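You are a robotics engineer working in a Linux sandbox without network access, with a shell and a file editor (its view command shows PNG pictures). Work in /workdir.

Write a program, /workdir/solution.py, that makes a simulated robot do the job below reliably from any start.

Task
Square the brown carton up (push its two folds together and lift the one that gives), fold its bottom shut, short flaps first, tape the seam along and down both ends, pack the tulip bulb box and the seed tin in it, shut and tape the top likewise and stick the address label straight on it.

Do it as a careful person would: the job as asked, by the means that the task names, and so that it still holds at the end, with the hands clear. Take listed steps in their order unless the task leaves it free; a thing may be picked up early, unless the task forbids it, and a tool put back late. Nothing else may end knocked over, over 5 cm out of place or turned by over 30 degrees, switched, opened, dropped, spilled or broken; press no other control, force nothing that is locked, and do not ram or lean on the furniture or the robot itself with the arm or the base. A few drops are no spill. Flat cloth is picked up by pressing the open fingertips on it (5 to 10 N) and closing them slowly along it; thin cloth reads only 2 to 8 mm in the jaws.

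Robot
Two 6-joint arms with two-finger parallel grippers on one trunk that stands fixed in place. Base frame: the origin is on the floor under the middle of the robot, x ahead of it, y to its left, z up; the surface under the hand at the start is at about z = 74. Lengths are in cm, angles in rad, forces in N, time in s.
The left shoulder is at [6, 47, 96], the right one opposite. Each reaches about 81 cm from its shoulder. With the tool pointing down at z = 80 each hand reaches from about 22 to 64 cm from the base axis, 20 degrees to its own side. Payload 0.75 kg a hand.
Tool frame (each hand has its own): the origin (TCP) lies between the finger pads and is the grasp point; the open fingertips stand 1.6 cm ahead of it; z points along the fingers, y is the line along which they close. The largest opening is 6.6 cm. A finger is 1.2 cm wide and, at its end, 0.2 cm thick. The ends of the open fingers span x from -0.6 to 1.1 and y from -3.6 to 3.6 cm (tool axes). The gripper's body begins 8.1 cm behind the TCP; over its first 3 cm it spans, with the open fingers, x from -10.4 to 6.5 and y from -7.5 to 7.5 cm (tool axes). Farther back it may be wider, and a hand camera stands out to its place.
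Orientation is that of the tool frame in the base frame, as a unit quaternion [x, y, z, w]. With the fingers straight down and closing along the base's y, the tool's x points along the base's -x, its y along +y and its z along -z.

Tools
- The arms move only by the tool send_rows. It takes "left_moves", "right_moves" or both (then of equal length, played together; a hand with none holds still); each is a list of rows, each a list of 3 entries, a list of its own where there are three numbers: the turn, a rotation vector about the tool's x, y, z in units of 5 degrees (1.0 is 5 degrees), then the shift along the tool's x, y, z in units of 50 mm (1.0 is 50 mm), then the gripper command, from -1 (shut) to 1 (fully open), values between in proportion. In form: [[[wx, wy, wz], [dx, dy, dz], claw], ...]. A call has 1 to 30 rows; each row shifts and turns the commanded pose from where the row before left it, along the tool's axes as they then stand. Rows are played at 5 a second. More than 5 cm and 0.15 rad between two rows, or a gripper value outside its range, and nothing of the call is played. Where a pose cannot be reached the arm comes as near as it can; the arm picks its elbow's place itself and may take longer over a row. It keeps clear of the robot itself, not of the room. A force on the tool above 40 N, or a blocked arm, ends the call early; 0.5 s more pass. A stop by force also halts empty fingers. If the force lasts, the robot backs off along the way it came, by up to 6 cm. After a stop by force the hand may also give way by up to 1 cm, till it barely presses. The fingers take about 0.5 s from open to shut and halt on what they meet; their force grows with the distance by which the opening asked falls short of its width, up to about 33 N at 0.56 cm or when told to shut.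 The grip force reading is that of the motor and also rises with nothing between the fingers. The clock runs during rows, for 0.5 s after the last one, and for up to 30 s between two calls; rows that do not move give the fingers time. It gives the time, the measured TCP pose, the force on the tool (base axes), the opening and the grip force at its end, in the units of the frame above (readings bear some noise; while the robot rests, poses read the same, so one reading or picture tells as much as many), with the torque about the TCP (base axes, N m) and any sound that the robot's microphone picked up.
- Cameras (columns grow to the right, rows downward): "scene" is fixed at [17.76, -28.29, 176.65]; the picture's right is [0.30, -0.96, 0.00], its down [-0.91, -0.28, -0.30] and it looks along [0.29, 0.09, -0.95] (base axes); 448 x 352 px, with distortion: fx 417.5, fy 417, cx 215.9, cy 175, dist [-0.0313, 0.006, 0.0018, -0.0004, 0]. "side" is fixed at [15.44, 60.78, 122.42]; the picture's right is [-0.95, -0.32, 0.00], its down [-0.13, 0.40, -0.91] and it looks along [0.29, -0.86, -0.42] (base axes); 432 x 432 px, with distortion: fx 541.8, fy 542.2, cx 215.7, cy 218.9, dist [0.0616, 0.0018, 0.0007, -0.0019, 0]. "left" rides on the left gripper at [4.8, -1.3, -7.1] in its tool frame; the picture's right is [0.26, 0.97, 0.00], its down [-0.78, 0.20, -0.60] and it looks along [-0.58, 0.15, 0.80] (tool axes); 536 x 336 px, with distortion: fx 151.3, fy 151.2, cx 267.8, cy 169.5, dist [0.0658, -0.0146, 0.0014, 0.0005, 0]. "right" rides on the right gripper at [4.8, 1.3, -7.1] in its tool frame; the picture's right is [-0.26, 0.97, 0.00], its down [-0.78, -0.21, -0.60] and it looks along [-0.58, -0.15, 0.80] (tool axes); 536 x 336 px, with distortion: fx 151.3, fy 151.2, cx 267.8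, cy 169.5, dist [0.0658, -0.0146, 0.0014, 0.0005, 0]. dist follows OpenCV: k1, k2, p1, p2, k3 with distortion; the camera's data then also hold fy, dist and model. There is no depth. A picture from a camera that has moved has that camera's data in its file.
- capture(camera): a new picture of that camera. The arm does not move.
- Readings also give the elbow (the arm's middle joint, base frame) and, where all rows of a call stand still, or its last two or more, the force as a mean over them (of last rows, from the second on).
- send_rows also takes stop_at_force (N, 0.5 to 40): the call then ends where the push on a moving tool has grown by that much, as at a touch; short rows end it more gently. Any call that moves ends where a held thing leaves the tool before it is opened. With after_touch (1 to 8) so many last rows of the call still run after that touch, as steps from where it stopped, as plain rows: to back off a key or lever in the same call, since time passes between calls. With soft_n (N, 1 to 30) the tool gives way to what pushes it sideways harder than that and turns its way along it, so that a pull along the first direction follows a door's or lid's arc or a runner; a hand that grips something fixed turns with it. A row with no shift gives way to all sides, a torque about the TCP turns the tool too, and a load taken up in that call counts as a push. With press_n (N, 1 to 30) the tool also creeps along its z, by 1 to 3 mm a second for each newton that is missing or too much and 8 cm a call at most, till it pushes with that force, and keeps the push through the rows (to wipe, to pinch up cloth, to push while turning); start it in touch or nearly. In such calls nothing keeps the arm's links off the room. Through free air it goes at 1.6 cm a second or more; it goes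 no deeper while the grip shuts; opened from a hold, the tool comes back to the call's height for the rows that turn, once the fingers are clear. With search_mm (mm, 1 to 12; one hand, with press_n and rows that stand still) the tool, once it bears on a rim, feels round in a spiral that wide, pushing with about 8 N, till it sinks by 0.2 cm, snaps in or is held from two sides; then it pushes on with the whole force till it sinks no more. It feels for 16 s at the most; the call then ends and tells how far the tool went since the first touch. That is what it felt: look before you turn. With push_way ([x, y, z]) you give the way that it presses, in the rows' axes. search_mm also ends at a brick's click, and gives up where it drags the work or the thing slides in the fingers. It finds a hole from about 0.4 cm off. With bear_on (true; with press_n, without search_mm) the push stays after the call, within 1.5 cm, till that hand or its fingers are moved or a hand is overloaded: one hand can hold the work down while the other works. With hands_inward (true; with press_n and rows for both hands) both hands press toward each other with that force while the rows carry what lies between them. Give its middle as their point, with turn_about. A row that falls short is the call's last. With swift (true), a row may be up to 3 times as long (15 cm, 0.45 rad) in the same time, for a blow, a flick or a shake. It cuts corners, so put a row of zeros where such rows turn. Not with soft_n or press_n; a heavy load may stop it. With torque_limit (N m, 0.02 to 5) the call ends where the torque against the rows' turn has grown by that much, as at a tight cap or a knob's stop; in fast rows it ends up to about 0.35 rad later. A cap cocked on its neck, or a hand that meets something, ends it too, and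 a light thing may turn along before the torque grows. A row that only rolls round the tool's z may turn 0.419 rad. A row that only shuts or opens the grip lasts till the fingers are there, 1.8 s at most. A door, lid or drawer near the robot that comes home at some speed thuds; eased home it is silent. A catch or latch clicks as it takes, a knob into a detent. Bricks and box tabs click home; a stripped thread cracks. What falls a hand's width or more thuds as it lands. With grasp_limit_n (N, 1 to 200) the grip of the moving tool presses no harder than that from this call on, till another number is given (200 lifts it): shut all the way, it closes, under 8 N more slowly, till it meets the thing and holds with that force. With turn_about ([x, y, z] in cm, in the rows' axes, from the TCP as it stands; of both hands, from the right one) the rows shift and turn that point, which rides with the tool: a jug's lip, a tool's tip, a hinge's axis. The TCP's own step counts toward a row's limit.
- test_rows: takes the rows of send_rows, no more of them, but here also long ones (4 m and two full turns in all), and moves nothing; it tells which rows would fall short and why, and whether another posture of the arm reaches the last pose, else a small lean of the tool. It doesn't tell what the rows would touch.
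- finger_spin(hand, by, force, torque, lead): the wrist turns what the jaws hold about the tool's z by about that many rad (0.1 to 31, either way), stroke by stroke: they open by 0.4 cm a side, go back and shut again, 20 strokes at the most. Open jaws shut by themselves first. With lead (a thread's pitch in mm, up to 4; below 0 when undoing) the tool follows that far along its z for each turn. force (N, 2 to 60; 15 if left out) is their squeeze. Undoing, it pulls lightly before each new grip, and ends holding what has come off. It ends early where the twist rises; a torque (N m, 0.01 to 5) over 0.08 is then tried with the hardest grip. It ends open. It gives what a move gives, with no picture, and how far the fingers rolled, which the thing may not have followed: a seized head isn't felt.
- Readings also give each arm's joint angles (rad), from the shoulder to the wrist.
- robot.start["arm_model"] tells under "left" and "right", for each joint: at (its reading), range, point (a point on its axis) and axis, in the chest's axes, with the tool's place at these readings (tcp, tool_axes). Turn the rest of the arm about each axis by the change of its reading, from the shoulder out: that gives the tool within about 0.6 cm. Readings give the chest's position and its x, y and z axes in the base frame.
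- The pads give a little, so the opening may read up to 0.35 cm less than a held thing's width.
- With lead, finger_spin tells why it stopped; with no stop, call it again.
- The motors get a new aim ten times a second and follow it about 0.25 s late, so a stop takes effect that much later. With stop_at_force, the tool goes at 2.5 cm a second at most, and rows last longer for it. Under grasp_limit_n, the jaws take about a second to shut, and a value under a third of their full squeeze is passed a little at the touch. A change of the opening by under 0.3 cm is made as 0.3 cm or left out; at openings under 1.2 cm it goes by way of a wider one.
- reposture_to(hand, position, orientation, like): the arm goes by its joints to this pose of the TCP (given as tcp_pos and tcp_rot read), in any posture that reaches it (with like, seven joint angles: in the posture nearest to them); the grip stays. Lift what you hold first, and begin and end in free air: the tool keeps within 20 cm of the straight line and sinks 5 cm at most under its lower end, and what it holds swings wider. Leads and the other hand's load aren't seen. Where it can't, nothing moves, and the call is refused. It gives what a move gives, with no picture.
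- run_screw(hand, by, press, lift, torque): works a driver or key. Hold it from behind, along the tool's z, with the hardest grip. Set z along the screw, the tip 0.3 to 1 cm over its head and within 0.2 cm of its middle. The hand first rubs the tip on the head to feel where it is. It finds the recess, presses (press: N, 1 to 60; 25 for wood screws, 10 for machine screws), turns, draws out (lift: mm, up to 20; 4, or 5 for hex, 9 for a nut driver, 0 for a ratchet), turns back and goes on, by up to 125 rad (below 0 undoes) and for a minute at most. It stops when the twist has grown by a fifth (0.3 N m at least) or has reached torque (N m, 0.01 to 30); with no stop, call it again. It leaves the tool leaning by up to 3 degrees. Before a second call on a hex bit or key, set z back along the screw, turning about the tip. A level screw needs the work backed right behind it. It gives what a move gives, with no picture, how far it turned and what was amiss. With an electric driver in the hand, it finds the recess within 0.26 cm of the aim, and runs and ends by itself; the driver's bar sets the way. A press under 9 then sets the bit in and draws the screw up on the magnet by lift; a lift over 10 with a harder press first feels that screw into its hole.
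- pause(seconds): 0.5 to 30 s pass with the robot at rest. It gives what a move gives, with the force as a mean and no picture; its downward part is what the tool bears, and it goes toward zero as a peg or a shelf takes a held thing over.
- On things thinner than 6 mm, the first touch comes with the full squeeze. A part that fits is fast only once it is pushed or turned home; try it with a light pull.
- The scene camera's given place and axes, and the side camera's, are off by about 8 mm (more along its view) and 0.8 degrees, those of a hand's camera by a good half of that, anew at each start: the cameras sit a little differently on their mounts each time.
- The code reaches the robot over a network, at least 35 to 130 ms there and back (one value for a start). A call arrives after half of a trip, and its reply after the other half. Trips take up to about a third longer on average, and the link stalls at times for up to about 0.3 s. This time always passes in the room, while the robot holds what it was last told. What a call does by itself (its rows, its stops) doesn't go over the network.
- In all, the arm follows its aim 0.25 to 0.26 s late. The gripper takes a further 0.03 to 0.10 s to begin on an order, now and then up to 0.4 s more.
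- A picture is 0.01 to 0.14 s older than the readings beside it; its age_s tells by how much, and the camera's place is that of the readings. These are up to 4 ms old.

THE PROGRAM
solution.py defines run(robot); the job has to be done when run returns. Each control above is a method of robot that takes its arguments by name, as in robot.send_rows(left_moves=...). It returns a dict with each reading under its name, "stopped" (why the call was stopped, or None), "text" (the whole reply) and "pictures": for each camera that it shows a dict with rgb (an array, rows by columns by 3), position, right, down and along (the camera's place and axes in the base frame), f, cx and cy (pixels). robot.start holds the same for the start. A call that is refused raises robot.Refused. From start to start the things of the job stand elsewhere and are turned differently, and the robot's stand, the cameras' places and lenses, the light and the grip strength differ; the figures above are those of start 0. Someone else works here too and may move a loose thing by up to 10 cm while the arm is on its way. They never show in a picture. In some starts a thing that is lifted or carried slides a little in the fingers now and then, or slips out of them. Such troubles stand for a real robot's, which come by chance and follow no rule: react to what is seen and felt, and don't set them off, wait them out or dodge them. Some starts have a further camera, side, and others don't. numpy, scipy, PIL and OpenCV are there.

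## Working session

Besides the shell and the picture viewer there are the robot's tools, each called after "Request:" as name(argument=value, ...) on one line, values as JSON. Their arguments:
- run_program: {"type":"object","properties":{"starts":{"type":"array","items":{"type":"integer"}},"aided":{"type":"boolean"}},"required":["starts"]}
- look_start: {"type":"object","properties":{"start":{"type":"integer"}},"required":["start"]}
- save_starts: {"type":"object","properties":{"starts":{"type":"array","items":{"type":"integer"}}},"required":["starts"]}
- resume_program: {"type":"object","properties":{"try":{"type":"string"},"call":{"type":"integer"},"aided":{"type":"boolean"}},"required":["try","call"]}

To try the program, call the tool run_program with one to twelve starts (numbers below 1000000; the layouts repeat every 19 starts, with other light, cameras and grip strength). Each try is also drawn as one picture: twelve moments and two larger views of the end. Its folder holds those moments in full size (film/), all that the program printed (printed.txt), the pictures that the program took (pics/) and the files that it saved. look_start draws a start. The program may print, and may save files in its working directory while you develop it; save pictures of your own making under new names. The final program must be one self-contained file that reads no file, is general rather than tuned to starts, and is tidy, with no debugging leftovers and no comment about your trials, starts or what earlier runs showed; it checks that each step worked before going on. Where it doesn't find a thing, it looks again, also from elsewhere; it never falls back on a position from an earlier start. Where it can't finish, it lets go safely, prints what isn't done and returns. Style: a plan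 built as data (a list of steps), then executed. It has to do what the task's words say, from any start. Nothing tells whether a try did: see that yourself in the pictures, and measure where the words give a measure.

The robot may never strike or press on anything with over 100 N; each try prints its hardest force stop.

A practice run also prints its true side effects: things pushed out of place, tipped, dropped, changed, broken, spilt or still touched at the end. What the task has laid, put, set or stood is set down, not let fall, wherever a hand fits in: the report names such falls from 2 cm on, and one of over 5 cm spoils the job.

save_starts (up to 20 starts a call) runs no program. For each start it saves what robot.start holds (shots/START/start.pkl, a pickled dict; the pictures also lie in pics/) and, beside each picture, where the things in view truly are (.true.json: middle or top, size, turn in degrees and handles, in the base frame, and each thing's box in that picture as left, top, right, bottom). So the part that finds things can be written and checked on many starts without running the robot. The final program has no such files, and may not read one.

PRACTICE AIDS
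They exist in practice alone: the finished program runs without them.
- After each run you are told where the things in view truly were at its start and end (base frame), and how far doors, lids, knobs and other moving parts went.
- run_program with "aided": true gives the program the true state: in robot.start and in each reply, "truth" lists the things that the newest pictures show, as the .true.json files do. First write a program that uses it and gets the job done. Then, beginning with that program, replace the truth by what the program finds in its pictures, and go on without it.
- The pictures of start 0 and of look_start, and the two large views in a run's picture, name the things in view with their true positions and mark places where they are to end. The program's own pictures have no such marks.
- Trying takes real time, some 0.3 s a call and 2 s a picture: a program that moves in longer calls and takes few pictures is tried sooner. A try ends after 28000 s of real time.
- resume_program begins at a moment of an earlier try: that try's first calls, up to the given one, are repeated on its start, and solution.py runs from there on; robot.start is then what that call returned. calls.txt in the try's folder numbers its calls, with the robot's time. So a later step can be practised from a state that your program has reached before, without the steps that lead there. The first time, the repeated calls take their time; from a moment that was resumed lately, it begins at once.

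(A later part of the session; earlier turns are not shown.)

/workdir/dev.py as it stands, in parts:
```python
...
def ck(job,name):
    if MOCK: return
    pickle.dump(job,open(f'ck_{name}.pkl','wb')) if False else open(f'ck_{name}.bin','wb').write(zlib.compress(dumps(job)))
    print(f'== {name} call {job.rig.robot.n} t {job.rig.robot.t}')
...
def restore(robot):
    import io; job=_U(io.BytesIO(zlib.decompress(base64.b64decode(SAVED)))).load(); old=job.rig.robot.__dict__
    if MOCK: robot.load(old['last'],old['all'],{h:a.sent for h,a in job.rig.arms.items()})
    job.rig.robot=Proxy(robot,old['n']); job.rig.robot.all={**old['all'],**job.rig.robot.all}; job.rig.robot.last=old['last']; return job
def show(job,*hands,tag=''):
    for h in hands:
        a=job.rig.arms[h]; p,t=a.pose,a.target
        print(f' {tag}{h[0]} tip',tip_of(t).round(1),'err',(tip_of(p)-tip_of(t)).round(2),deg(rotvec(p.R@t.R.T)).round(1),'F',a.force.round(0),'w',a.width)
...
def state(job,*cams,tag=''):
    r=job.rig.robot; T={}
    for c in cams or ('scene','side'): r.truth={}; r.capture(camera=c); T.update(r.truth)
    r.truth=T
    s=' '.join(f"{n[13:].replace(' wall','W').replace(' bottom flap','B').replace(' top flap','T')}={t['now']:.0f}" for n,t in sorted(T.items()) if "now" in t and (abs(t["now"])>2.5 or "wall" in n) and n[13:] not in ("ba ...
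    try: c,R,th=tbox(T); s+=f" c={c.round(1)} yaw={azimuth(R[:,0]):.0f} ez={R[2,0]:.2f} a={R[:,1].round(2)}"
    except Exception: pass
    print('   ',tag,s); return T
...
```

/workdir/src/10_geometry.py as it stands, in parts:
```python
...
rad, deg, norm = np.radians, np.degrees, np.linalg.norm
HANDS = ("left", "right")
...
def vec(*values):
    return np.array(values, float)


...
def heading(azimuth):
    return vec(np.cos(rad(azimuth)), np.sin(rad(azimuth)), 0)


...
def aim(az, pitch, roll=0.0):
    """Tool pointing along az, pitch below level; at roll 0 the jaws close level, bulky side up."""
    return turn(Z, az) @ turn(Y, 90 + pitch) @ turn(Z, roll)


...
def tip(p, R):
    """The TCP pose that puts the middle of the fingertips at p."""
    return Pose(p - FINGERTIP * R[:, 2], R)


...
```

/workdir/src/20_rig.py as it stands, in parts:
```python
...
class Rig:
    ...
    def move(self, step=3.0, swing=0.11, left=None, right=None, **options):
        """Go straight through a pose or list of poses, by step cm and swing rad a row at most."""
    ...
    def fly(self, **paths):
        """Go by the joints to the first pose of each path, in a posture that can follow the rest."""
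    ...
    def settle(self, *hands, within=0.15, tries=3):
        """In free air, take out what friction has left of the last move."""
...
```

```bash
cd /workdir && cat src/10_geometry.py src/20_rig.py
```

```text
"""Pack a carton with two soft arms: square it, shut and tape it, fill it, label it.

Lengths are in cm, forces in N; angles are in degrees wherever a pose is written down.
"""
from collections import namedtuple

import cv2
import numpy as np
from scipy import ndimage
from scipy.optimize import least_squares
from scipy.spatial.transform import Rotation

# ---------------------------------------------------------------- geometry

X, Y, Z = np.eye(3)
rad, deg, norm = np.radians, np.degrees, np.linalg.norm
HANDS = ("left", "right")
TABLE = 74.0
FINGERTIP = 1.6  # how far the fingertips stand ahead of the TCP

Pose = namedtuple("Pose", "p R")


class Trouble(Exception):
    """A step did not work."""


class Stopped(Trouble):
    """The robot ended a move early."""


def vec(*values):
    return np.array(values, float)


def unit(v):
    return np.asarray(v, float) / norm(v)


def skew(v):
    return np.cross(np.eye(3), v)


def rot(rotvec):
    return cv2.Rodrigues(np.asarray(rotvec, float))[0]


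def rotvec(R):
    return Rotation.from_matrix(R).as_rotvec()


def turn(axis, degrees):
    return rot(rad(degrees) * axis)


def heading(azimuth):
    return vec(np.cos(rad(azimuth)), np.sin(rad(azimuth)), 0)


def azimuth(v):
    return deg(np.arctan2(v[1], v[0]))


def wrap(angle, period=360.0):
    return (angle + period / 2) % period - period / 2


def aim(az, pitch, roll=0.0):
    """Tool pointing along az, pitch below level; at roll 0 the jaws close level, bulky side up."""
    return turn(Z, az) @ turn(Y, 90 + pitch) @ turn(Z, roll)


def frame(z, x):
    z = unit(z)
    x = unit(x - z * (x @ z))
    return np.column_stack([x, np.cross(z, x), z])


def tip(p, R):
    """The TCP pose that puts the middle of the fingertips at p."""
    return Pose(p - FINGERTIP * R[:, 2], R)


def tip_of(pose):
    return pose.p + FINGERTIP * pose.R[:, 2]


def shifted(pose, by):
    return Pose(pose.p + by, pose.R)


def between(a, b, s):
    return Pose(a.p + s * (b.p - a.p), a.R @ rot(s * rotvec(a.R.T @ b.R)))


def gap(a, b):
    """Distance (cm) and angle (rad) between two poses."""
    return norm(b.p - a.p), norm(rotvec(a.R.T @ b.R))


# ---------------------------------------------------------------- kinematics

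SHOULDER = {"left": vec(6, 47, 96), "right": vec(6, -47, 96)}
JOINT_SIGN = {"left": vec(-1, 1, 1, -1, 1, -1), "right": np.ones(6)}
JOINT_LOW = vec(-3.054, -1.815, 0.35, -3.054, -1.832, -3.054)
JOINT_HIGH = vec(3.054, 1.221, 3.106, 3.054, 2.199, 3.054)
UPPER_ARM, FOREARM, HAND = vec(5.955, 0, 30), 30.0, 20.0
STIFFNESS = vec(43, 265, 227, 10.4, 37.1, 10.4)  # N m / rad
FRICTION = rad(vec(0.1, 0.75, 0.55, 0.2, 0.25, 0.2))  # how far a joint rests short of its aim
SAG = rad(vec(0, 0.9, 0.5, 0, 0, 0))


def chain(hand, q):
    """The tool's pose and each joint's point and axis."""
    p, R, joints = SHOULDER[hand], np.eye(3), []
    links = (0 * X, UPPER_ARM, FOREARM * X, 0 * X, 0 * X, HAND * X)
    for axis, angle, link in zip((Z, Y, Y, X, Y, X), q - vec(0, 0, np.pi / 2, 0, 0, 0), links):
        joints.append((p, R @ axis))
        R = R @ rot(angle * axis)
        p = p + R @ link
    return Pose(p, R @ turn(Y, 90)), joints


def forward(hand, q):
    return chain(hand, q)[0]


def jacobian(hand, q):
    pose, joints = chain(hand, q)
    return np.column_stack([np.r_[skew(axis) @ (pose.p - p), axis] for p, axis in joints])


def postures(hand, pose):
    """Both sets of joint angles that give this pose; none if it is out of reach."""
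    w = pose.p - HAND * pose.R[:, 2] - SHOULDER[hand]
    upper, bend, d = norm(UPPER_ARM), np.arctan2(UPPER_ARM[0], UPPER_ARM[2]), norm(w)
    if not 8 < d < upper + FOREARM:
        return []
    q0 = np.arctan2(w[1], w[0])
    q1 = np.arctan2(norm(w[:2]), w[2]) - np.arccos((upper**2 + d**2 - FOREARM**2) / (2 * upper * d)) - bend
    q2 = np.pi + bend - np.arccos((upper**2 + FOREARM**2 - d**2) / (2 * upper * FOREARM))
    M = (rot(q0 * Z) @ rot((q1 + q2 - np.pi / 2) * Y)).T @ pose.R @ turn(Y, -90)
    q3, q4, q5 = np.arctan2(M[1, 0], -M[2, 0]), np.arccos(np.clip(M[0, 0], -1, 1)), np.arctan2(M[0, 1], M[0, 2])
    flip = wrap(vec(q3, q5) + np.pi, 2 * np.pi)
    return [vec(q0, q1, q2, q3, q4, q5), vec(q0, q1, q2, flip[0], -q4, flip[1])]


def inverse(hand, pose, near):
    """The joint angles for this pose that follow on from near, or None."""
    found = [near + wrap(q - near, 2 * np.pi) for q in postures(hand, pose)]
    return min(found, key=lambda q: np.abs(q - near).sum(), default=None)


def room(q):
    """How far (rad) the nearest joint limit is."""
    return -9.0 if q is None else min((q - JOINT_LOW).min(), (JOINT_HIGH - q).min())


# ---------------------------------------------------------------- moving the arms

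class Arm:
    """One arm: what calibration found out about it, and what it was last told."""

    def __init__(self, hand, reading):
        self.hand = hand
        self.offset = np.zeros(6)  # true joint angles less their readings
        self.base = np.zeros(3)  # shift of the whole arm
        self.mount = np.zeros(6)  # shift and turn of its camera, in the camera's axes
        self.grip = 1.0
        self.push = np.zeros(3)  # force that the tool is to exert, a load's weight included
        self.adrift = True  # in a posture that straight moves may not get out of
        self.restart(reading)

    def restart(self, reading):
        """Take up from where the arm has come to rest."""
        self.read(reading)
        self.goal, self.sent = self.q.copy(), forward(self.hand, self.q)
        self.drag, self.trim = np.zeros(6), np.zeros(6)

    def read(self, reading):
        self.q = np.delete(reading[self.hand + "_joint angles"], 2) * JOINT_SIGN[self.hand]
        self.force = vec(*reading[self.hand + "_ft_force"])
        self.width = reading[self.hand + "_gripper_width"]

    def true(self, q):
        return shifted(forward(self.hand, q + self.offset), self.base)

    @property
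    def pose(self):
        return self.true(self.q)

    @property
    def target(self):
        return self.true(self.goal)

    def solve(self, pose, near):
        q = inverse(self.hand, shifted(pose, -self.base), near + self.offset)
        return None if q is None else q - self.offset

    def leeway(self, q, path):
        """The least room to the joint limits along a path begun in posture q."""
        least = room(q)
        for a, b in zip(path, path[1:]):
            count = int(max(vec(*gap(a, b)) / (3, 0.1))) + 1
            for i in range(1, count + 1):
                before, q = q, self.solve(between(a, b, i / count), q)
                if q is None:
                    return -9.0
                least = min(least, room(q), 0.6 - np.abs(q - before).max())
        return least

    def posture(self, path):
        """The leeway and joint angles of the best posture to begin a path in."""
        options = [q - self.offset for q in postures(self.hand, shifted(path[0], -self.base))]
        rated = [(self.leeway(q, path), q) for q in options]
        return max(rated, key=lambda r: min(r[0], 0.15) - 0.01 * np.abs(r[1] - self.goal).sum(), default=(-9.0, None))

    def order(self, goal):
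        """The pose to command so that the joints get to goal, given friction and the push."""
        self.drag = np.clip(self.drag + (goal - self.goal) / FRICTION.clip(rad(0.2)), -1, 1)
        self.goal = goal
        give = jacobian(self.hand, goal)[:3].T @ self.push / 100 / STIFFNESS
        q = goal - SAG + FRICTION * self.drag + self.trim + give
        return forward(self.hand, np.clip(q, JOINT_LOW + 0.005, JOINT_HIGH - 0.005))

    def row(self, pose):
        before, self.sent = self.sent, pose
        spin, shift = rotvec(before.R.T @ pose.R), before.R.T @ (pose.p - before.p)
        return [(spin / rad(5)).tolist(), (shift / 5).tolist(), float(np.clip(self.grip, -1, 1))]


class Rig:
    """Moves both arms through true poses."""

    def __init__(self, robot):
        self.robot = robot
        self.arms = {hand: Arm(hand, robot.start) for hand in HANDS}
        self.left, self.right = self.arms.values()

    def note(self, reading, hands):
        for arm in self.arms.values():
            arm.read(reading)
        if reading["stopped"]:
            for hand in hands:
                self.arms[hand].restart(reading)
            raise Stopped(reading["stopped"])

    def play(self, tracks, hold=0, push=None, grip=None, **options):
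        """Play equally long lists of joint angles, changing over to the given pushes and grips on the way."""
        arms = [self.arms[hand] for hand in tracks]
        rows, count = {hand: [] for hand in tracks}, len(tracks[arms[0].hand])
        for i in range(count):
            for arm in arms:
                arm.push = arm.push + ((push or {}).get(arm.hand, arm.push) - arm.push) / (count - i)
                arm.grip = arm.grip + ((grip or {}).get(arm.hand, arm.grip) - arm.grip) / (count - i)
            legs = [(arm.sent, arm.order(tracks[arm.hand][i])) for arm in arms]
            parts = int(max(max(vec(*gap(*leg)) / (4.9, 0.147)) for leg in legs)) + 1
            for arm, leg in zip(arms, legs):
                rows[arm.hand] += [arm.row(between(*leg, (k + 1) / parts)) for k in range(parts)]
        for arm in arms:
            rows[arm.hand] += [arm.row(arm.sent)] * hold
        for i in range(0, len(rows[arms[0].hand]), 30):
            moves = {hand + "_moves": rows[hand][i:i + 30] for hand in rows}
            self.note(self.robot.send_rows(**moves, **options), rows)

    def move(self, step=3.0, swing=0.11, left=None, right=None, **options):
        """Go straight through a pose or list of poses, by step cm and swing rad a row at most."""
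        paths = {hand: [self.arms[hand].target] + ([path] if isinstance(path, Pose) else list(path))
                 for hand, path in zip(HANDS, (left, right)) if path is not None}
        tracks = {hand: [self.arms[hand].goal] for hand in paths}
        for i in range(min(map(len, paths.values())) - 1):
            count = int(max(max(vec(*gap(*path[i:i + 2])) / (step, swing)) for path in paths.values()) + 0.999)
            for hand, path in paths.items():
                for k in range(max(count, 1)):
                    q = self.arms[hand].solve(between(*path[i:i + 2], (k + 1) / max(count, 1)), tracks[hand][-1])
                    if room(q) < 0:
                        raise Trouble(f"the {hand} hand cannot reach {path[i + 1].p.round()}")
                    tracks[hand].append(q)
        self.play({hand: track[1:] for hand, track in tracks.items()}, **options)

    def swing(self, **goals):
        """Go by the joints to these angles."""
        tracks = {}
        for hand, q in goals.items():
            arm = self.arms[hand]
            arm.trim = np.zeros(6)
            if arm.adrift or q[4] * arm.goal[4] < 0:
                self.reposture(arm, q)
            else:
                tracks[hand] = (arm.goal, q)
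        if tracks:
            count = 1
            for hand, (a, b) in tracks.items():
                way = [forward(hand, q) for q in np.linspace(a, b, 9)]
                need = [8 * max(vec(*gap(*leg)) / (4.4, 0.135)) for leg in zip(way, way[1:])]
                count = max(count, int(max(*need, np.abs(b - a).max() / 0.2)) + 1)
            self.play({hand: np.linspace(a, b, count + 1)[1:] for hand, (a, b) in tracks.items()})

    def reposture(self, arm, q):
        arm.sent = arm.order(q)
        try:
            reading = self.robot.reposture_to(
                hand=arm.hand, position=arm.sent.p.tolist(),
                orientation=Rotation.from_matrix(arm.sent.R).as_quat().tolist(),
                like=np.insert(q * JOINT_SIGN[arm.hand], 2, 0).tolist())
        except self.robot.Refused as refusal:
            arm.restart(self.robot.pause(seconds=0.5))
            raise Trouble(f"the {arm.hand} arm cannot change its posture: {refusal}") from None
        arm.adrift = False
        self.note(reading, [arm.hand])

    def fly(self, **paths):
        """Go by the joints to the first pose of each path, in a posture that can follow the rest."""
        goals = {}
        for hand, path in paths.items():
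            path = [path] if isinstance(path, Pose) else list(path)
            leeway, goals[hand] = self.arms[hand].posture(path)
            if leeway < 0:
                raise Trouble(f"the {hand} hand cannot work at {path[0].p.round()}")
        self.swing(**goals)

    def touch(self, hand, goal, force=5):
        """Feel the way toward goal; tell whether the tool met something."""
        try:
            self.move(step=0.25, stop_at_force=force, **{hand: goal})
        except Stopped:
            return True
        return False

    def stay(self, *hands, rows=1, **options):
        self.play({hand: [self.arms[hand].goal] * rows for hand in hands}, **options)

    def jaws(self, rows=3, limit=None, **grips):
        for hand, grip in grips.items():
            self.arms[hand].grip = grip
        self.stay(*grips, rows=rows, **({} if limit is None else {"grasp_limit_n": limit}))

    def settle(self, *hands, within=0.15, tries=3):
        """In free air, take out what friction has left of the last move."""
        for _ in range(tries):
            off = [hand for hand in hands if gap(self.arms[hand].pose, self.arms[hand].target)[0] > within]
            if not off:
                return
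            for arm in map(self.arms.get, off):
                error = arm.goal - arm.q
                way = np.where(np.abs(error) > rad(0.08), np.sign(error), 0)
                arm.drag = np.where(way != 0, way, arm.drag)
                arm.trim = np.clip(arm.trim + 0.8 * error * np.abs(way), -rad(1.5), rad(1.5))
            self.stay(*off, rows=2)
```

```bash
cd /workdir && cat dev.py mk.py e.py
```

```text
# ---------------- development harness (not part of the final program)
import warnings; warnings.simplefilter("ignore")
import os,pickle,base64,zlib,time,traceback
np.set_printoptions(suppress=True,precision=2,linewidth=200)
MOCK=bool(os.environ.get('MOCK'))
class Proxy:
    def __init__(s,robot,n=0): s.r=robot; s.n=n; s.start=robot.start; s.Refused=robot.Refused; s.truth={}; s.all={}; s.t=0; s.log=[]; s.note(robot.start)
    def note(s,r):
        if isinstance(r.get('truth'),list) and r['truth']: s.truth={t['name']:t for t in r['truth']}; s.all.update(s.truth)
        if 'left_tcp_pos' in r: s.last=r; s.t=r.get('t',0)
    def __getattr__(s,k):
        if k.startswith('__') or k=='r': raise AttributeError(k)
        def f(**kw):
            s.n+=1; r=getattr(s.r,k)(**kw); s.note(r)
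            ex=[l[:260] for l in r.get('text','').split('\n') if l.strip() and not l.startswith(('t:','left_','right_','left joints','right joints','chest ','truth','picture'))] if k!='capture' else []
            if ex: print('  [',s.n,ex,']')
            return r
        return f
    def __getstate__(s): return {'n':s.n,'all':s.all,'last':{k:v for k,v in s.last.items() if k!='pictures'}}
def ck(job,name):
    if MOCK: return
    pickle.dump(job,open(f'ck_{name}.pkl','wb')) if False else open(f'ck_{name}.bin','wb').write(zlib.compress(dumps(job)))
    print(f'== {name} call {job.rig.robot.n} t {job.rig.robot.t}')
class _P(pickle.Pickler):
    def persistent_id(s,o):
        if isinstance(o,type) and globals().get(o.__name__) is o and o.__module__==__name__: return o.__name__
class _U(pickle.Unpickler):
    def persistent_load(s,n): return globals()[n]
def dumps(o):
    import io; f=io.BytesIO(); _P(f).dump(o); return f.getvalue()
def restore(robot):
    import io; job=_U(io.BytesIO(zlib.decompress(base64.b64decode(SAVED)))).load(); old=job.rig.robot.__dict__
    if MOCK: robot.load(old['last'],old['all'],{h:a.sent for h,a in job.rig.arms.items()})
    job.rig.robot=Proxy(robot,old['n']); job.rig.robot.all={**old['all'],**job.rig.robot.all}; job.rig.robot.last=old['last']; return job
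def show(job,*hands,tag=''):
    for h in hands:
        a=job.rig.arms[h]; p,t=a.pose,a.target
        print(f' {tag}{h[0]} tip',tip_of(t).round(1),'err',(tip_of(p)-tip_of(t)).round(2),deg(rotvec(p.R@t.R.T)).round(1),'F',a.force.round(0),'w',a.width)
def tbox(T):
    T={k[13:]:v for k,v in T.items() if k.startswith('brown carton')}
    ax=lambda **S:unit(sum(s*vec(*T[n.replace('_',' ')]['axis']) for n,s in S.items() if n.replace('_',' ') in T))
    a=ax(left_wall=-1,right_wall=-1,back_wall=-1)
    e=ax(front_bottom_flap=-1,back_bottom_flap=1,front_top_flap=1,back_top_flap=-1)
    u=ax(left_bottom_flap=1,right_bottom_flap=-1,left_top_flap=-1,right_top_flap=1)
    c=np.mean([vec(*T[n]['centre'])+d for n,d in (('left wall',10.68*e),('right wall',-10.68*e),('back wall',-7.68*u),('',7.68*u)) if n in T],0)
    e=unit(e-a*(a@e)); return c,np.column_stack([e,a,np.cross(e,a)]),deg(np.arccos(e@u))
def state(job,*cams,tag=''):
    r=job.rig.robot; T={}
    for c in cams or ('scene','side'): r.truth={}; r.capture(camera=c); T.update(r.truth)
    r.truth=T
    s=' '.join(f"{n[13:].replace(' wall','W').replace(' bottom flap','B').replace(' top flap','T')}={t['now']:.0f}" for n,t in sorted(T.items()) if "now" in t and (abs(t["now"])>2.5 or "wall" in n) and n[13:] not in ("back wall","right wall"))
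    try: c,R,th=tbox(T); s+=f" c={c.round(1)} yaw={azimuth(R[:,0]):.0f} ez={R[2,0]:.2f} a={R[:,1].round(2)}"
    except Exception: pass
    print('   ',tag,s); return T
class Job: pass
def boot(robot):
    job=Job(); job.rig=rig=Rig(Proxy(robot)); job.eyes=eyes=Eyes(rig); rig.swing(**PARK); rig.robot.capture(camera='scene')
    V=eyes.survey('left')+eyes.survey('right')
    if not MOCK: eyes.calibrate(V)
    rig.robot.capture(camera='scene'); ck(job,'cal'); return job
def gun_true(job,cam='right'):
    r=job.rig.robot; r.capture(camera=cam); g=r.all['red tape gun']; P=job.rig.right.pose; v=P.R[:,1]; h=vec(*g['handles'][0])
    if MOCK: return Pose(vec(0,0,1.3),turn(Y,-90+20))
    d=vec(*g['centre'])-h; u=unit(d-v*(v@d)); G=np.column_stack([u,v,np.cross(u,v)]); rel=Pose(P.R.T@(h-P.p),P.R.T@G)
    print('  gun in hand',rel.p.round(2),'beta',deg(np.arctan2(-rel.R[2,2],rel.R[2,0])).round(1),'dv',(v@d).round(2),'tilt',g['tilt']); return rel
def gun_at(roller,t,phi):
    u=-np.cos(rad(phi))*Z+np.sin(rad(phi))*t; v=-np.sin(rad(phi))*Z-np.cos(rad(phi))*t
    return Pose(roller-23.45*u+3.27*v,np.column_stack([u,v,np.cross(u,v)]))
def holding(g,rel): R=g.R@rel.R.T; return Pose(g.p-R@rel.p,R)
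def safe(f):
    def run(robot):
        try: f(robot)
        except Exception as e:
            if MOCK: raise
            print('FAIL',repr(e)[:200],[l.lineno for l in traceback.extract_tb(e.__traceback__)][1:3],traceback.extract_tb(e.__traceback__)[1].line[:70])
    return run
def cage(H,e,th,R,pitch=65,sink=0):
    n=np.sin(rad(pitch))*e-np.cos(rad(pitch))*Z
    F=H+(15.35*np.cos(rad(th))+0.15)*e; F[2]=TABLE+0.35+15.35*np.sin(rad(th))-sink
    su=6.6*(np.sin(rad(pitch))+np.cos(rad(pitch))/np.tan(rad(max(th,pitch))))
    return tip(F-su*e+3.3*n,R)

def carton(job,*cams):
    state(job,*(cams or ('scene',))); T=job.rig.robot.all
    th=rad(T['brown carton left wall']['now']); w=T['brown carton']; yaw=w['yaw']; c=vec(*w['centre']); u=heading(yaw+90); u*=np.sign(u@(vec(*T['brown carton inside']['top'])-c))
    c=c+7.68*(np.cos(th)*heading(yaw)+np.sin(th)*u); print('   box',c.round(1),yaw,deg(th).round()); return (vec(38,-14,86.55),-65) if MOCK else (c,yaw)
# mk.py EXP [RUN CKNAME] : build solution.py from src/*.py + dev.py + EXP; dry-run it
import sys,glob,base64,subprocess,os
s=''.join(open(f).read() for f in sorted(glob.glob('src/[0-8]*.py')))+open('dev.py').read(); a=sys.argv[2:]
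if len(a)==2:
    d=glob.glob(f'runs/{int(a[0]):03d}_*' if a[0].isdigit() else f'runs/{a[0]}')[0]
    s+=f"SAVED={base64.b64encode(open(f'{d}/ck_{a[1]}.bin','rb').read())!r}\n"
    print(os.path.basename(d),[l for l in open(d+'/printed.txt') if l.startswith(f'== {a[1]} ')][-1:])
open('solution.py','w').write(s+open(sys.argv[1]).read())
subprocess.run(['python3','mock2.py',a[0] if len(a)==1 else '0'])
@safe
def run(robot):
    job=restore(robot); rig=job.rig; r=rig.robot
    c=vec(38.2,-13.3,86.6); yaw=-64; th=83
    S=lambda x:np.sin(rad(x)); Cs=lambda x:np.cos(rad(x))
    first=True
    for kind,D,step in (('closed',0,2),('closed',1.5,2),('closed',-1.5,2),('closed',1.5,0.7),('two',0,2),('two',2,2),('two',-2,0.7),('pad',0,2),('pad',2,2),('pad',-2,0.7),('closed',3,2)):
        w=yaw+(th-90)/2; e=heading(yaw); n=heading(w); a=heading(w+90)
        def P(s,phi,off=0.4,up=0,rr=6.3):
            x,z=rr*S(phi)-off*Cs(phi),rr*Cs(phi)+off*S(phi); R=aim(w+90+90*s,{'pad':72}.get(kind,60),0 if kind=='two' else 90*s)
            p=c+s*10.68*e-s*x*n+s*D/2*a+(4.75+z+up)*Z
            if kind=='pad': p=p-3.3*R[:,1]*np.sign(R[:,1]@n*s)
            return tip(p,R)
        both=lambda *A:dict(left=[P(-1,*x) for x in A],right=[P(1,*x) for x in A])
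        rig.left.grip=rig.right.grip=-1 if kind=='closed' else 1
        (rig.fly if first else rig.move)(**both((0,3,8))); first=False
        rig.move(**both((0,2))); rig.settle(*HANDS,within=0.25)
        rig.move(step=step,hold=1,**both((0,0.4),(20,0.4),(40,0.4))); state(job,'scene',tag=f'{kind} {D} {step} from {th:.0f}')
        rig.move(**both((20,1),(0,2.5))); r.capture(camera='scene')
        if not MOCK: c,R,th=tbox(r.all); yaw=azimuth(R[:,0])
        rig.move(**both((0,3,8)))
```

```bash
cd /workdir && cat e_square.py e_stand.py e_long.py e_flaps.py mock2.py sv.py fv.py
```

```text
@safe
def run(robot):
    job=restore(robot); rig=job.rig; r=rig.robot; T=r.all
    P=rig.left.target; yaw=azimuth(P.R[:,2]); e=heading(yaw); L=tip_of(P)+0.3*e; L[2]=TABLE; H=L+21.38*e; RR=aim(yaw+180,65,90)
    l=lambda d,z,p=30:tip(L+d*e+z*Z,aim(yaw,p,0))
    rig.move(left=[shifted(P,-1.5*e+1*Z),shifted(P,-2*e+12*Z)],push={'left':0*e}); rig.left.grip=1
    rig.fly(left=[l(0,12),l(-2,1)]); rig.move(left=l(-1.5,3)); 
    rig.move(left=l(-1,0.9),right=shifted(cage(H,e,24,RR),2.2*e),step=1.5,push={'left':-3*Z}); show(job,'left')
    rig.move(left=l(0,0.9),right=cage(H,e,26,RR),step=1.5); show(job,'left'); state(job,'scene')
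    for th0,th1,P in ((30,55,2),(60,100,1.5)):
        A=np.arange(th0,th1+1,5)
        rig.move(left=[l(0-0.5*x/100,0.9) for x in A],right=[cage(H,e,x,RR,sink=0.8) for x in A],step=1,push={'left':0.8*P*e-3*Z,'right':-P*e}); show(job,*HANDS); state(job,'scene')
    s=8
    rig.move(left=l(-0.5+s,1.4),right=cage(H+s*e,e,100,RR,sink=0.8),step=1,push={'left':1.5*e}); H=H+s*e; show(job,*HANDS); state(job,'scene')
    rig.stay('right',rows=2,push={'right':-2*e-6*Z}); show(job,'right')
    rig.move(left=[l(2,2.5),l(-4,12),l(-8,20)],push={'left':0*e},step=2); state(job,'scene')
    for A in (np.arange(105,116,5),np.arange(120,136,5)):
        rig.move(right=[cage(H,e,x,RR,sink=0.8) for x in A],step=1,hold=2); show(job,'right'); state(job,'scene')
    rig.move(right=[cage(H,e,x,RR,sink=0.5) for x in np.arange(130,99,-5)],step=1,push={'right':0*e}); state(job,'scene')
    P=rig.right.target; rig.move(right=shifted(P,-8*P.R[:,2])); state(job,'scene'); rig.swing(**PARK); state(job); ck(job,'tube')
@safe
def run(robot):
    job=restore(robot); rig=job.rig; r=rig.robot; T=r.all
    c=vec(36.4,-17.3,81.8); th=83; yaw=-94; e=heading(yaw); a=heading(yaw+90)
    hinge=c+7.68*np.cos(rad(th))*e+7.68*np.sin(rad(th))*Z-5.15*a
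    def g(d,p,z=0): R=aim(yaw+90,p,-90); return tip(hinge+d*R[:,2]+z*Z,R)
    C=vec(38,-14,0); Y2=-65; a2=heading(Y2+90); f=lambda z,p=87:tip(C+7.68*a2+z*Z,aim(Y2+90,p,-90))
    rig.right.grip=1
    rig.fly(right=[g(-10,25,6),g(-9.5,20,-2),g(-1.2,13),g(-1.2,13,10),f(101),f(93)])
    rig.move(right=g(-9.5,20,-2)); rig.settle('right')
    rig.move(right=[g(-5,15,-0.5),g(-1.2,13)],step=1.5); show(job,'right')
    rig.jaws(rows=6,limit=15,right=-1); state(job,'scene')
    rig.move(right=[g(-1.2,13,8),g(0,40,12),f(101,70),f(96)],push={'right':0.9*Z}); rig.settle('right'); show(job,'right'); state(job)
    rig.move(right=f(92.7),step=0.7,hold=1,push={'right':0*Z}); show(job,'right')
    rig.jaws(right=0); rig.move(right=f(103)); rig.swing(**PARK); c,yaw=carton(job); ck(job,'stand')
    e=heading(yaw); a=heading(yaw+90); rig.left.grip=rig.right.grip=-1
    def sh(s,phi,rr,out=0,up=0):
        return tip(c+4.75*Z-2.5*a+s*(10.68+out-rr*np.sin(rad(phi))+0.4*np.cos(rad(phi)))*e+(rr*np.cos(rad(phi))+0.4*np.sin(rad(phi))+up)*Z,aim(yaw+90+90*s,68,90*s))
    both=lambda *A,**k:dict(left=[sh(-1,*x) for x in A],right=[sh(1,*x) for x in A])
    rig.fly(**both((0,6,3,8),(0,6,2),(135,3.5))); rig.move(**both((0,6,2))); rig.settle(*HANDS)
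    rig.move(step=1,**both(*[(p,np.interp(p,(0,90,135),(6,4.5,3.5))) for p in (0,15,30,45)])); show(job,*HANDS); state(job,'scene')
    rig.move(step=1,**both(*[(p,np.interp(p,(0,90,135),(6,4.5,3.5))) for p in (60,75,90)])); show(job,*HANDS); state(job,'scene')
    rig.move(step=1,hold=1,**both(*[(p,np.interp(p,(0,90,135),(6,4.5,3.5))) for p in (105,120,135,145)])); show(job,*HANDS); state(job,'scene')
    rig.move(**both((90,3.5,0,3),(90,3.5,2,12))); c,yaw=carton(job); ck(job,'short')
@safe
def run(robot):
    job=restore(robot); rig=job.rig; r=rig.robot
    c=vec(38.2,-13.35,86.6); yaw=-63; e=heading(yaw); a=heading(yaw+90)
    def sh(s,phi,rr,out=0,up=0,p=75):
        return tip(c+4.75*Z-3.5*a+s*(10.68+out-rr*np.sin(rad(phi))+0.4*np.cos(rad(phi)))*e+(rr*np.cos(rad(phi))+0.4*np.sin(rad(phi))+up)*Z,aim(yaw+90+90*s,p,90*s))
    rig.move(right=[sh(1,50,6,0,3)]); rig.settle('right')
    rig.move(step=1,hold=1,right=[sh(1,p,5) for p in (60,75,90,105,120)]); show(job,'right'); state(job,'scene'); r.pause(seconds=15); state(job,'scene')
    rig.move(right=[sh(1,90,3.5,0,3),sh(1,90,3.5,2,12)]); state(job,'scene'); r.pause(seconds=15); state(job,'scene')
    def lg(s,phi,rr,out=0,up=0):
        return tip(c+5.15*Z+s*0.5*e-s*(7.68+out-rr*np.sin(rad(phi))+0.5*np.cos(rad(phi)))*a+(rr*np.cos(rad(phi))+1.0*np.sin(rad(phi))+up)*Z,aim(yaw+90+90*s,35,0))
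    both=lambda *A,**k:dict(left=[lg(-1,*x) for x in A],right=[lg(1,*x) for x in A])
    rig.fly(**both((0,6,2,10),(0,6,2),(90,5))); rig.move(**both((0,6,2))); rig.settle(*HANDS)
    for A in ((0,15),(30,45),(60,75),(90,100)):
        rig.move(step=1,**both(*[(p,np.interp(p,(0,90),(6,5))) for p in A])); show(job,*HANDS); state(job,'scene')
    rig.move(**both((60,7),(30,10),(30,10,0,6))); c,yaw=carton(job); ck(job,'long')
@safe
def run(robot):
    job=restore(robot); rig=job.rig; r=rig.robot
    c=vec(38.2,-13.3,86.6); yaw=-64; e=heading(yaw); a=heading(yaw+90); top=c+5.15*Z
    S=lambda x:np.sin(rad(x)); Cs=lambda x:np.cos(rad(x))
    def arc(phi,rr,off): return rr*S(phi)-off*Cs(phi), rr*Cs(phi)+off*S(phi)
    def L(phi,rr,off=0.8,up=0):
        x,z=arc(phi,rr,off); return tip(top-0.8*a-(10.68-x)*e+(z-0.4+up)*Z,aim(yaw,55,0))
    def Rt(s,x,z,w,g,outer=False):
        R=turn(e,-g*np.sign(np.cross(e,Z)@-a)*-1)@aim(yaw+180,68,180); o=a*Cs(g)+Z*S(g); assert abs(R[:,1]@o)>0.99
        return tip(top+s*e+(7.68-x)*a+z*Z+(-w/2 if outer else w/2)*o,R)
    def Rs(phi,rr,off=0.6,up=0,w=6.6,g=5): x,z=arc(phi,rr,off); return Rt(10.68-x,5,z-0.4+up,w,g)
    rig.left.grip=-1; rig.right.grip=1
    rig.fly(left=[L(0,6,3,8),L(0,6,2.5),L(105,4.5)],right=[Rs(0,6,3,8),Rs(0,6,2.5),Rs(105,4.5),Rs(105,4.5,g=35),Rt(6,4.4,0,4,-15,True)])
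    rig.move(left=L(0,6,2.5),right=Rs(0,6,2.5)); rig.settle(*HANDS)
    A=[(p,np.interp(p,(0,90),(6,4.5))) for p in range(0,106,15)]
    rig.move(step=1,left=[L(*x) for x in A],right=[Rs(*x) for x in A]); rig.stay(*HANDS,rows=2,push={'left':-6*Z,'right':-4*Z}); show(job,*HANDS); state(job,'scene')
    rig.move(right=Rs(105,4.5,g=35),swing=0.07); show(job,'right'); state(job,'scene')
    rig.move(right=Rs(105,4.5,g=35,w=4),step=0.2,grip={'right':4/3.3-1}); show(job,'right'); state(job,'scene')
    rig.move(right=Rt(6.3,*arc(55,4.5,0.4),4,10,True),step=0.7,swing=0.07,push={'right':0*Z}); show(job,'right'); state(job,'scene')
    rig.move(left=[L(90,4.5,0.8,2),L(90,2,0.8,10)],push={'left':0*Z},grip={'left':1})
    rig.move(right=[Rt(6.3,*arc(p,4.5,0.5),4,g,True) for p,g in ((70,0),(90,-15))],step=0.7,swing=0.07); rig.stay('right',rows=2,push={'right':-5*Z})
    rig.move(right=Rt(6.3,*arc(90,4.5,0.5),0.6,-15,True),step=0.25,grip={'right':0.6/3.3-1}); show(job,'right'); state(job,'scene')
    def L2(phi,rr,off=0.5,up=0):
        x,z=arc(phi,rr,off); return tip(top-6*e+(x-7.68+3.3)*a+(z+up+0.4*S(phi))*Z,aim(yaw,50,0))
    rig.move(left=[L2(0,5.5,3,6),L2(0,5.5,2)]); rig.settle('left')
    rig.move(left=[L2(p,np.interp(p,(0,90),(5.5,4.4))) for p in range(0,91,15)],step=1); rig.stay('left',rows=2,push={'left':-8*Z}); show(job,*HANDS); state(job,'scene')
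    rig.move(right=[shifted(rig.right.target,3*Z),shifted(rig.right.target,12*Z+8*e)],push={'right':0*Z}); rig.swing(right=PARK['right']); carton(job,'scene','side'); ck(job,'shut')
import sys,pickle,json,numpy as np,runpy,os,io,contextlib,traceback
os.environ['MOCK']='1'
ns=runpy.run_path('solution.py'); globals().update({k:ns[k] for k in 'Pose rot rad deg inverse room JOINT_SIGN HANDS Rotation forward vec norm'.split()})
class M:
    class Refused(Exception): pass
    def __init__(s,a):
        s.start=pickle.load(open(f'shots/{a}/start.pkl','rb')); s.start['truth']=json.load(open(f'shots/{a}/pics/000_scene.true.json'))['things']
        s.load(s.start,{t['name']:t for t in s.start['truth']}); s.n=0; s.m=9; s.rows=0
    def load(s,last,truth,sent=None):
        s.l=dict(last); s.l.pop('pictures',0); s.l.pop('truth',0); s.l.update(stopped=None,text=''); s.truth=list(truth.values()); s.start['truth']=s.truth
        s.q={h:np.delete(s.l[h+'_joint angles'],2)*JOINT_SIGN[h] for h in HANDS}; s.p=sent or {h:forward(h,s.q[h]) for h in HANDS}
    def send_rows(s,**k):
        for h in HANDS:
            for w,d,g in k.get(h+'_moves',[]):
                assert norm(d)<=1.0001 and norm(w)*rad(5)<=0.1501 and abs(g)<=1,(w,d,g)
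                p,R=s.p[h]; s.p[h]=Pose(p+R@np.array(d)*5,R@rot(np.array(w)*rad(5))); s.q[h]=inverse(h,s.p[h],s.q[h]); s.m=min(s.m,room(s.q[h])); s.rows+=1
                s.l[h+'_gripper_width']=3.3*(g+1)
            s.l[h+'_joint angles']=list(np.insert(s.q[h]*JOINT_SIGN[h],2,0))
        s.n+=1; return dict(s.l)
    def reposture_to(s,hand,position,orientation,like):
        s.p[hand]=Pose(np.array(position),Rotation.from_quat(orientation).as_matrix()); s.q[hand]=np.delete(like,2)*JOINT_SIGN[hand]; return s.send_rows()
    def capture(s,camera): return {'pictures':s.start['pictures'],'truth':s.truth}
    def pause(s,seconds): return dict(s.l)
m=M(sys.argv[1]); o=io.StringIO()
try:
    with contextlib.redirect_stdout(o): ns['run'](m)
    print('mock ok, calls',m.n,'rows',m.rows,'min room',round(m.m,3))
except Exception as e:
    print(o.getvalue()[-300:]); print(''.join(traceback.format_exception(e)[2:])[-700:])
if os.environ.get('V'): print(o.getvalue())
# sv.py RUN cols scale [filter regex] [first:last] -> v/a.png
import sys,glob,re
from tools_m import *
r=glob.glob(f'runs/{int(sys.argv[1]):03d}_*')[0]
F=[f for f in sorted(glob.glob(r+'/pics/*.png')) if '/000_' not in f and re.search(sys.argv[4] if len(sys.argv)>4 else '',f.split('/')[-1])]
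if len(sys.argv)>5: F=eval('F['+sys.argv[5]+']')
print(len(F)); montage(F,'v/a.png',int(sys.argv[2]),float(sys.argv[3]))
# fv.py RUN slice [x0 y0 x1 y1] [scale] : film frames -> v/a.png
import sys,glob
from PIL import Image,ImageDraw
r=glob.glob(f'runs/{int(sys.argv[1]):03d}_*')[0]; F=eval('sorted(glob.glob(r+"/film/*.png"))['+sys.argv[2]+']')
b=tuple(map(int,sys.argv[3:7])) if len(sys.argv)>6 else (150,60,520,330); k=float(sys.argv[7]) if len(sys.argv)>7 else 1
w,h=int((b[2]-b[0])*k),int((b[3]-b[1])*k); n=min(4,len(F)); im=Image.new('RGB',(w*n,h*((len(F)+n-1)//n)))
for i,f in enumerate(F):
    t=Image.open(f).crop(b).resize((w,h),Image.LANCZOS); ImageDraw.Draw(t).text((2,2),f.split('/')[-1],fill='yellow'); im.paste(t,(w*(i%n),h*(i//n)))
im.save('v/a.png')
```

View /workdir/start0/pics/000_scene.png

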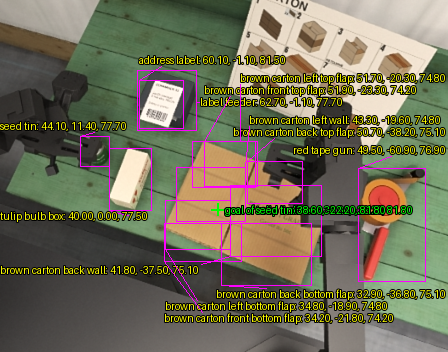

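```bash
cd /workdir && sed -i "s/{'pad':72}/{'pad':62}/" e.py && python3 mk.py e.py 42 stand
```

```text
mock ok, calls 61 rows 482 min room 0.382
042_start4 ['== stand call 123 t 192.3\n']
```

Request:
resume_program(try="042_start4", call=123, aided=true)

```text
start 4: the program ran to its end; ended at 286 s after 88 calls; force stops 0; side effects: none; picture: runs/048_start4/film.png
truly, at the start (base frame, cm): brown carton middle [36.9, -9.4, 74.2], turned -96.0 degrees; tulip bulb box middle [34.3, 11.4, 77.5], turned -30.0 degrees; brown carton inside top [32.4, -8.9, 81.8], turned -96.0 degrees; seed tin middle [30.4, 23.0, 77.7], turned 141.0 degrees; address label middle [55.1, 17.2, 81.5], turned -88.0 degrees; brown carton left wall middle [37.2, -6.4, 74.8], turned to 2.0 degrees (shut 90.0, open 0.0); brown carton left bottom flap middle [28.8, -5.5, 74.8], turned to 0.0 degrees (shut 90.0, open 0.0); brown carton front bottom flap middle [28.0, -8.4, 74.2], turned to 0.0 degrees (shut 90.0, open 0.0); brown carton back wall middle [35.3, -24.3, 75.1], turned to 178.0 degrees (shut 90.0, open 0.0); brown carton left top flap middle [45.6, -7.3, 74.8], turned to 0.0 degrees (shut 90.0, open 0.0); brown carton back bottom flap middle [26.4, -23.3, 75.1], turned to 0.0 degrees (shut 90.0, open 0.0); brown carton front top flap middle [45.7, -10.3, 74.2], turned to 0.0 degrees (shut 90.0, open 0.0); brown carton right wall middle [35.0, -27.3, 74.4], turned to 2.0 degrees (shut 90.0, open 0.0); brown carton back top flap middle [44.1, -25.2, 75.1], turned to 0.0 degrees (shut 90.0, open 0.0); brown carton right bottom flap middle [26.5, -26.4, 74.4], turned to -0.0 degrees (shut 90.0, open 0.0); label feeder middle [57.7, 17.3, 77.7], turned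 -88.0 degrees
truly, at the end (base frame, cm): brown carton middle [28.5, -11.4, 86.6], turned -54.0 degrees; tulip bulb box middle [41.5, 23.2, 77.5], turned -40.0 degrees; brown carton inside top [34.7, -6.9, 91.1], turned -54.0 degrees; seed tin middle [30.4, 23.0, 77.7], turned 141.0 degrees; address label middle [55.1, 17.2, 81.5], turned -88.0 degrees; brown carton left bottom flap middle [29.4, 0.3, 94.9], turned to 19.8 degrees (shut 90.0, open 0.0); brown carton right bottom flap middle [40.7, -15.2, 95.0], turned to 13.8 degrees (shut 90.0, open 0.0); brown carton back bottom flap middle [41.4, -3.1, 95.5], turned to -0.3 degrees (shut 90.0, open 0.0); brown carton front bottom flap middle [28.4, -11.5, 95.5], turned to -1.1 degrees (shut 90.0, open 0.0); brown carton left wall middle [28.7, 1.4, 86.6], turned to 86.7 degrees (shut 90.0, open 0.0); brown carton right wall middle [41.3, -15.9, 86.6], turned to 86.7 degrees (shut 90.0, open 0.0); brown carton back wall middle [41.4, -3.1, 86.6], turned to 93.3 degrees (shut 90.0, open 0.0); brown carton left top flap middle [28.7, 1.4, 78.2], turned to -0.0 degrees (shut 90.0, open 0.0); brown carton right top flap middle [41.2, -15.9, 78.2], turned to 0.3 degrees (shut 90.0, open 0.0); brown carton front top flap middle [28.6, -11.4, 77.8], turned to 1.0 degrees (shut 90.0, open 0.0); brown carton back top flap middle [41.3, -3.1, 77.8], turned to 1.2 degrees (shut 90.0, open 0.0)
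truly, parts that move: brown carton left wall turns from 90 (shut) to 0 (open) degrees: 2 at the start, 2 to 89.1 on the way, 86.7 at the end; brown carton left bottom flap turns from 90 (shut) to 0 (open) degrees: 0 at the start, 0 to 40.6 on the way, 19.8 at the end; brown carton front bottom flap turns from 90 (shut) to 0 (open) degrees: 0 at the start, -1.1 to 0.1 on the way, -1.1 at the end; brown carton back wall turns from 90 (shut) to 0 (open) degrees: 178 at the start, 90.9 to 178 on the way, 93.3 at the end; brown carton left top flap turns from 90 (shut) to 0 (open) degrees: 0 at the start, 0 to 0 on the way, -0 at the end; brown carton back bottom flap turns from 90 (shut) to 0 (open) degrees: 0 at the start, -0.3 to 1.4 on the way, -0.3 at the end; brown carton front top flap turns from 90 (shut) to 0 (open) degrees: 0 at the start, 0 to 1.7 on the way, 1 at the end; brown carton right wall turns from 90 (shut) to 0 (open) degrees: 2 at the start, 2 to 89.1 on the way, 86.7 at the end
    closed 0 2 from 83 leftB=36 leftW=84 rightB=29 c=[ 38.3 -13.2  86.6] yaw=-63 ez=0.00 a=[ 0.  0. -1.]
    closed 1.5 2 from 86 leftB=38 leftW=87 rightB=27 c=[ 37.7 -12.4  86.6] yaw=-62 ez=0.00 a=[ 0.  0. -1.]
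    closed -1.5 2 from 88 leftB=38 leftW=87 rightB=29 c=[ 37.3 -11.7  86.6] yaw=-61 ez=0.00 a=[ 0.  0. -1.]
    closed 1.5 0.7 from 85 leftB=39 leftW=86 rightB=30 c=[ 36.9 -11.1  86.6] yaw=-61 ez=0.00 a=[ 0.  0. -1.]
    two 0 2 from 88 leftB=40 leftW=88 rightB=31 c=[ 36.7 -10.4  86.6] yaw=-59 ez=0.00 a=[ 0.  0. -1.]
    two 2 2 from 88 leftB=41 leftW=88 rightB=29 c=[36.5 -9.7 86.6] yaw=-58 ez=0.00 a=[ 0.  0. -1.]
    two -2 0.7 from 89 leftB=40 leftW=88 rightB=30 c=[36.4 -9.3 86.6] yaw=-57 ez=0.00 a=[ 0.  0. -1.]
    pad 0 2 from 89 leftB=38 leftW=87 rightB=29 c=[36.  -8.8 86.6] yaw=-57 ez=0.00 a=[ 0.  0. -1.]
    pad 2 2 from 88 leftB=38 leftW=88 rightB=25 c=[35.5 -8.2 86.6] yaw=-56 ez=0.00 a=[ 0.  0. -1.]
    pad -2 0.7 from 89 leftB=38 leftW=86 rightB=29 c=[35.2 -7.8 86.6] yaw=-56 ez=0.00 a=[ 0.  0. -1.]
    closed 3 2 from 86 leftB=38 leftW=86 rightB=26 c=[35.1 -7.2 86.6] yaw=-53 ez=0.00 a=[ 0.  0. -1.]
```

```bash
cd /workdir
cat > e.py <<'E'
S=lambda x:np.sin(rad(x)); Cs=lambda x:np.cos(rad(x))
def arc(phi,rr,off): return rr*S(phi)-off*Cs(phi), rr*Cs(phi)+off*S(phi)
@safe
def run(robot):
    job=restore(robot); rig=job.rig; r=rig.robot
    c=vec(38.2,-13.3,86.6); yaw=-65; e=heading(yaw); a=heading(yaw+90)
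    def P(s,phi,off=0.4,up=0):
        x,z=arc(phi,np.interp(phi,(30,90,135,160),(6.3,4.5,3.5,3.3)),off); R=aim(yaw+90+90*s,np.interp(phi,(110,150),(60,72 if s<0 else 78)),90*s)
        return tip(c+s*(10.68-x)*e-0.5*a+(4.75+z+up)*Z,R)
    both=lambda *A:dict(left=[P(-1,*x) for x in A],right=[P(1,*x) for x in A])
    rig.left.grip=rig.right.grip=-1
    rig.fly(**both((0,3,8),(0,2),(150,))); rig.move(**both((0,2))); rig.settle(*HANDS,within=0.25)
    rig.move(step=2,**both(*[(p,) for p in range(0,91,15)])); state(job,'scene')
    for A in ((105,120,135),(145,155),(165,)):
        rig.move(step=1,hold=2,**both(*[(p,) for p in A])); show(job,*HANDS); state(job,'scene')
    rig.move(**both((135,),(110,),(90,1.5),(60,2,3),(60,2,10))); state(job); ck(job,'short')
E
python3 mk.py e.py 42 stand
```

```text
mock ok, calls 7 rows 94 min room 0.411
042_start4 ['== stand call 123 t 192.3\n']
```

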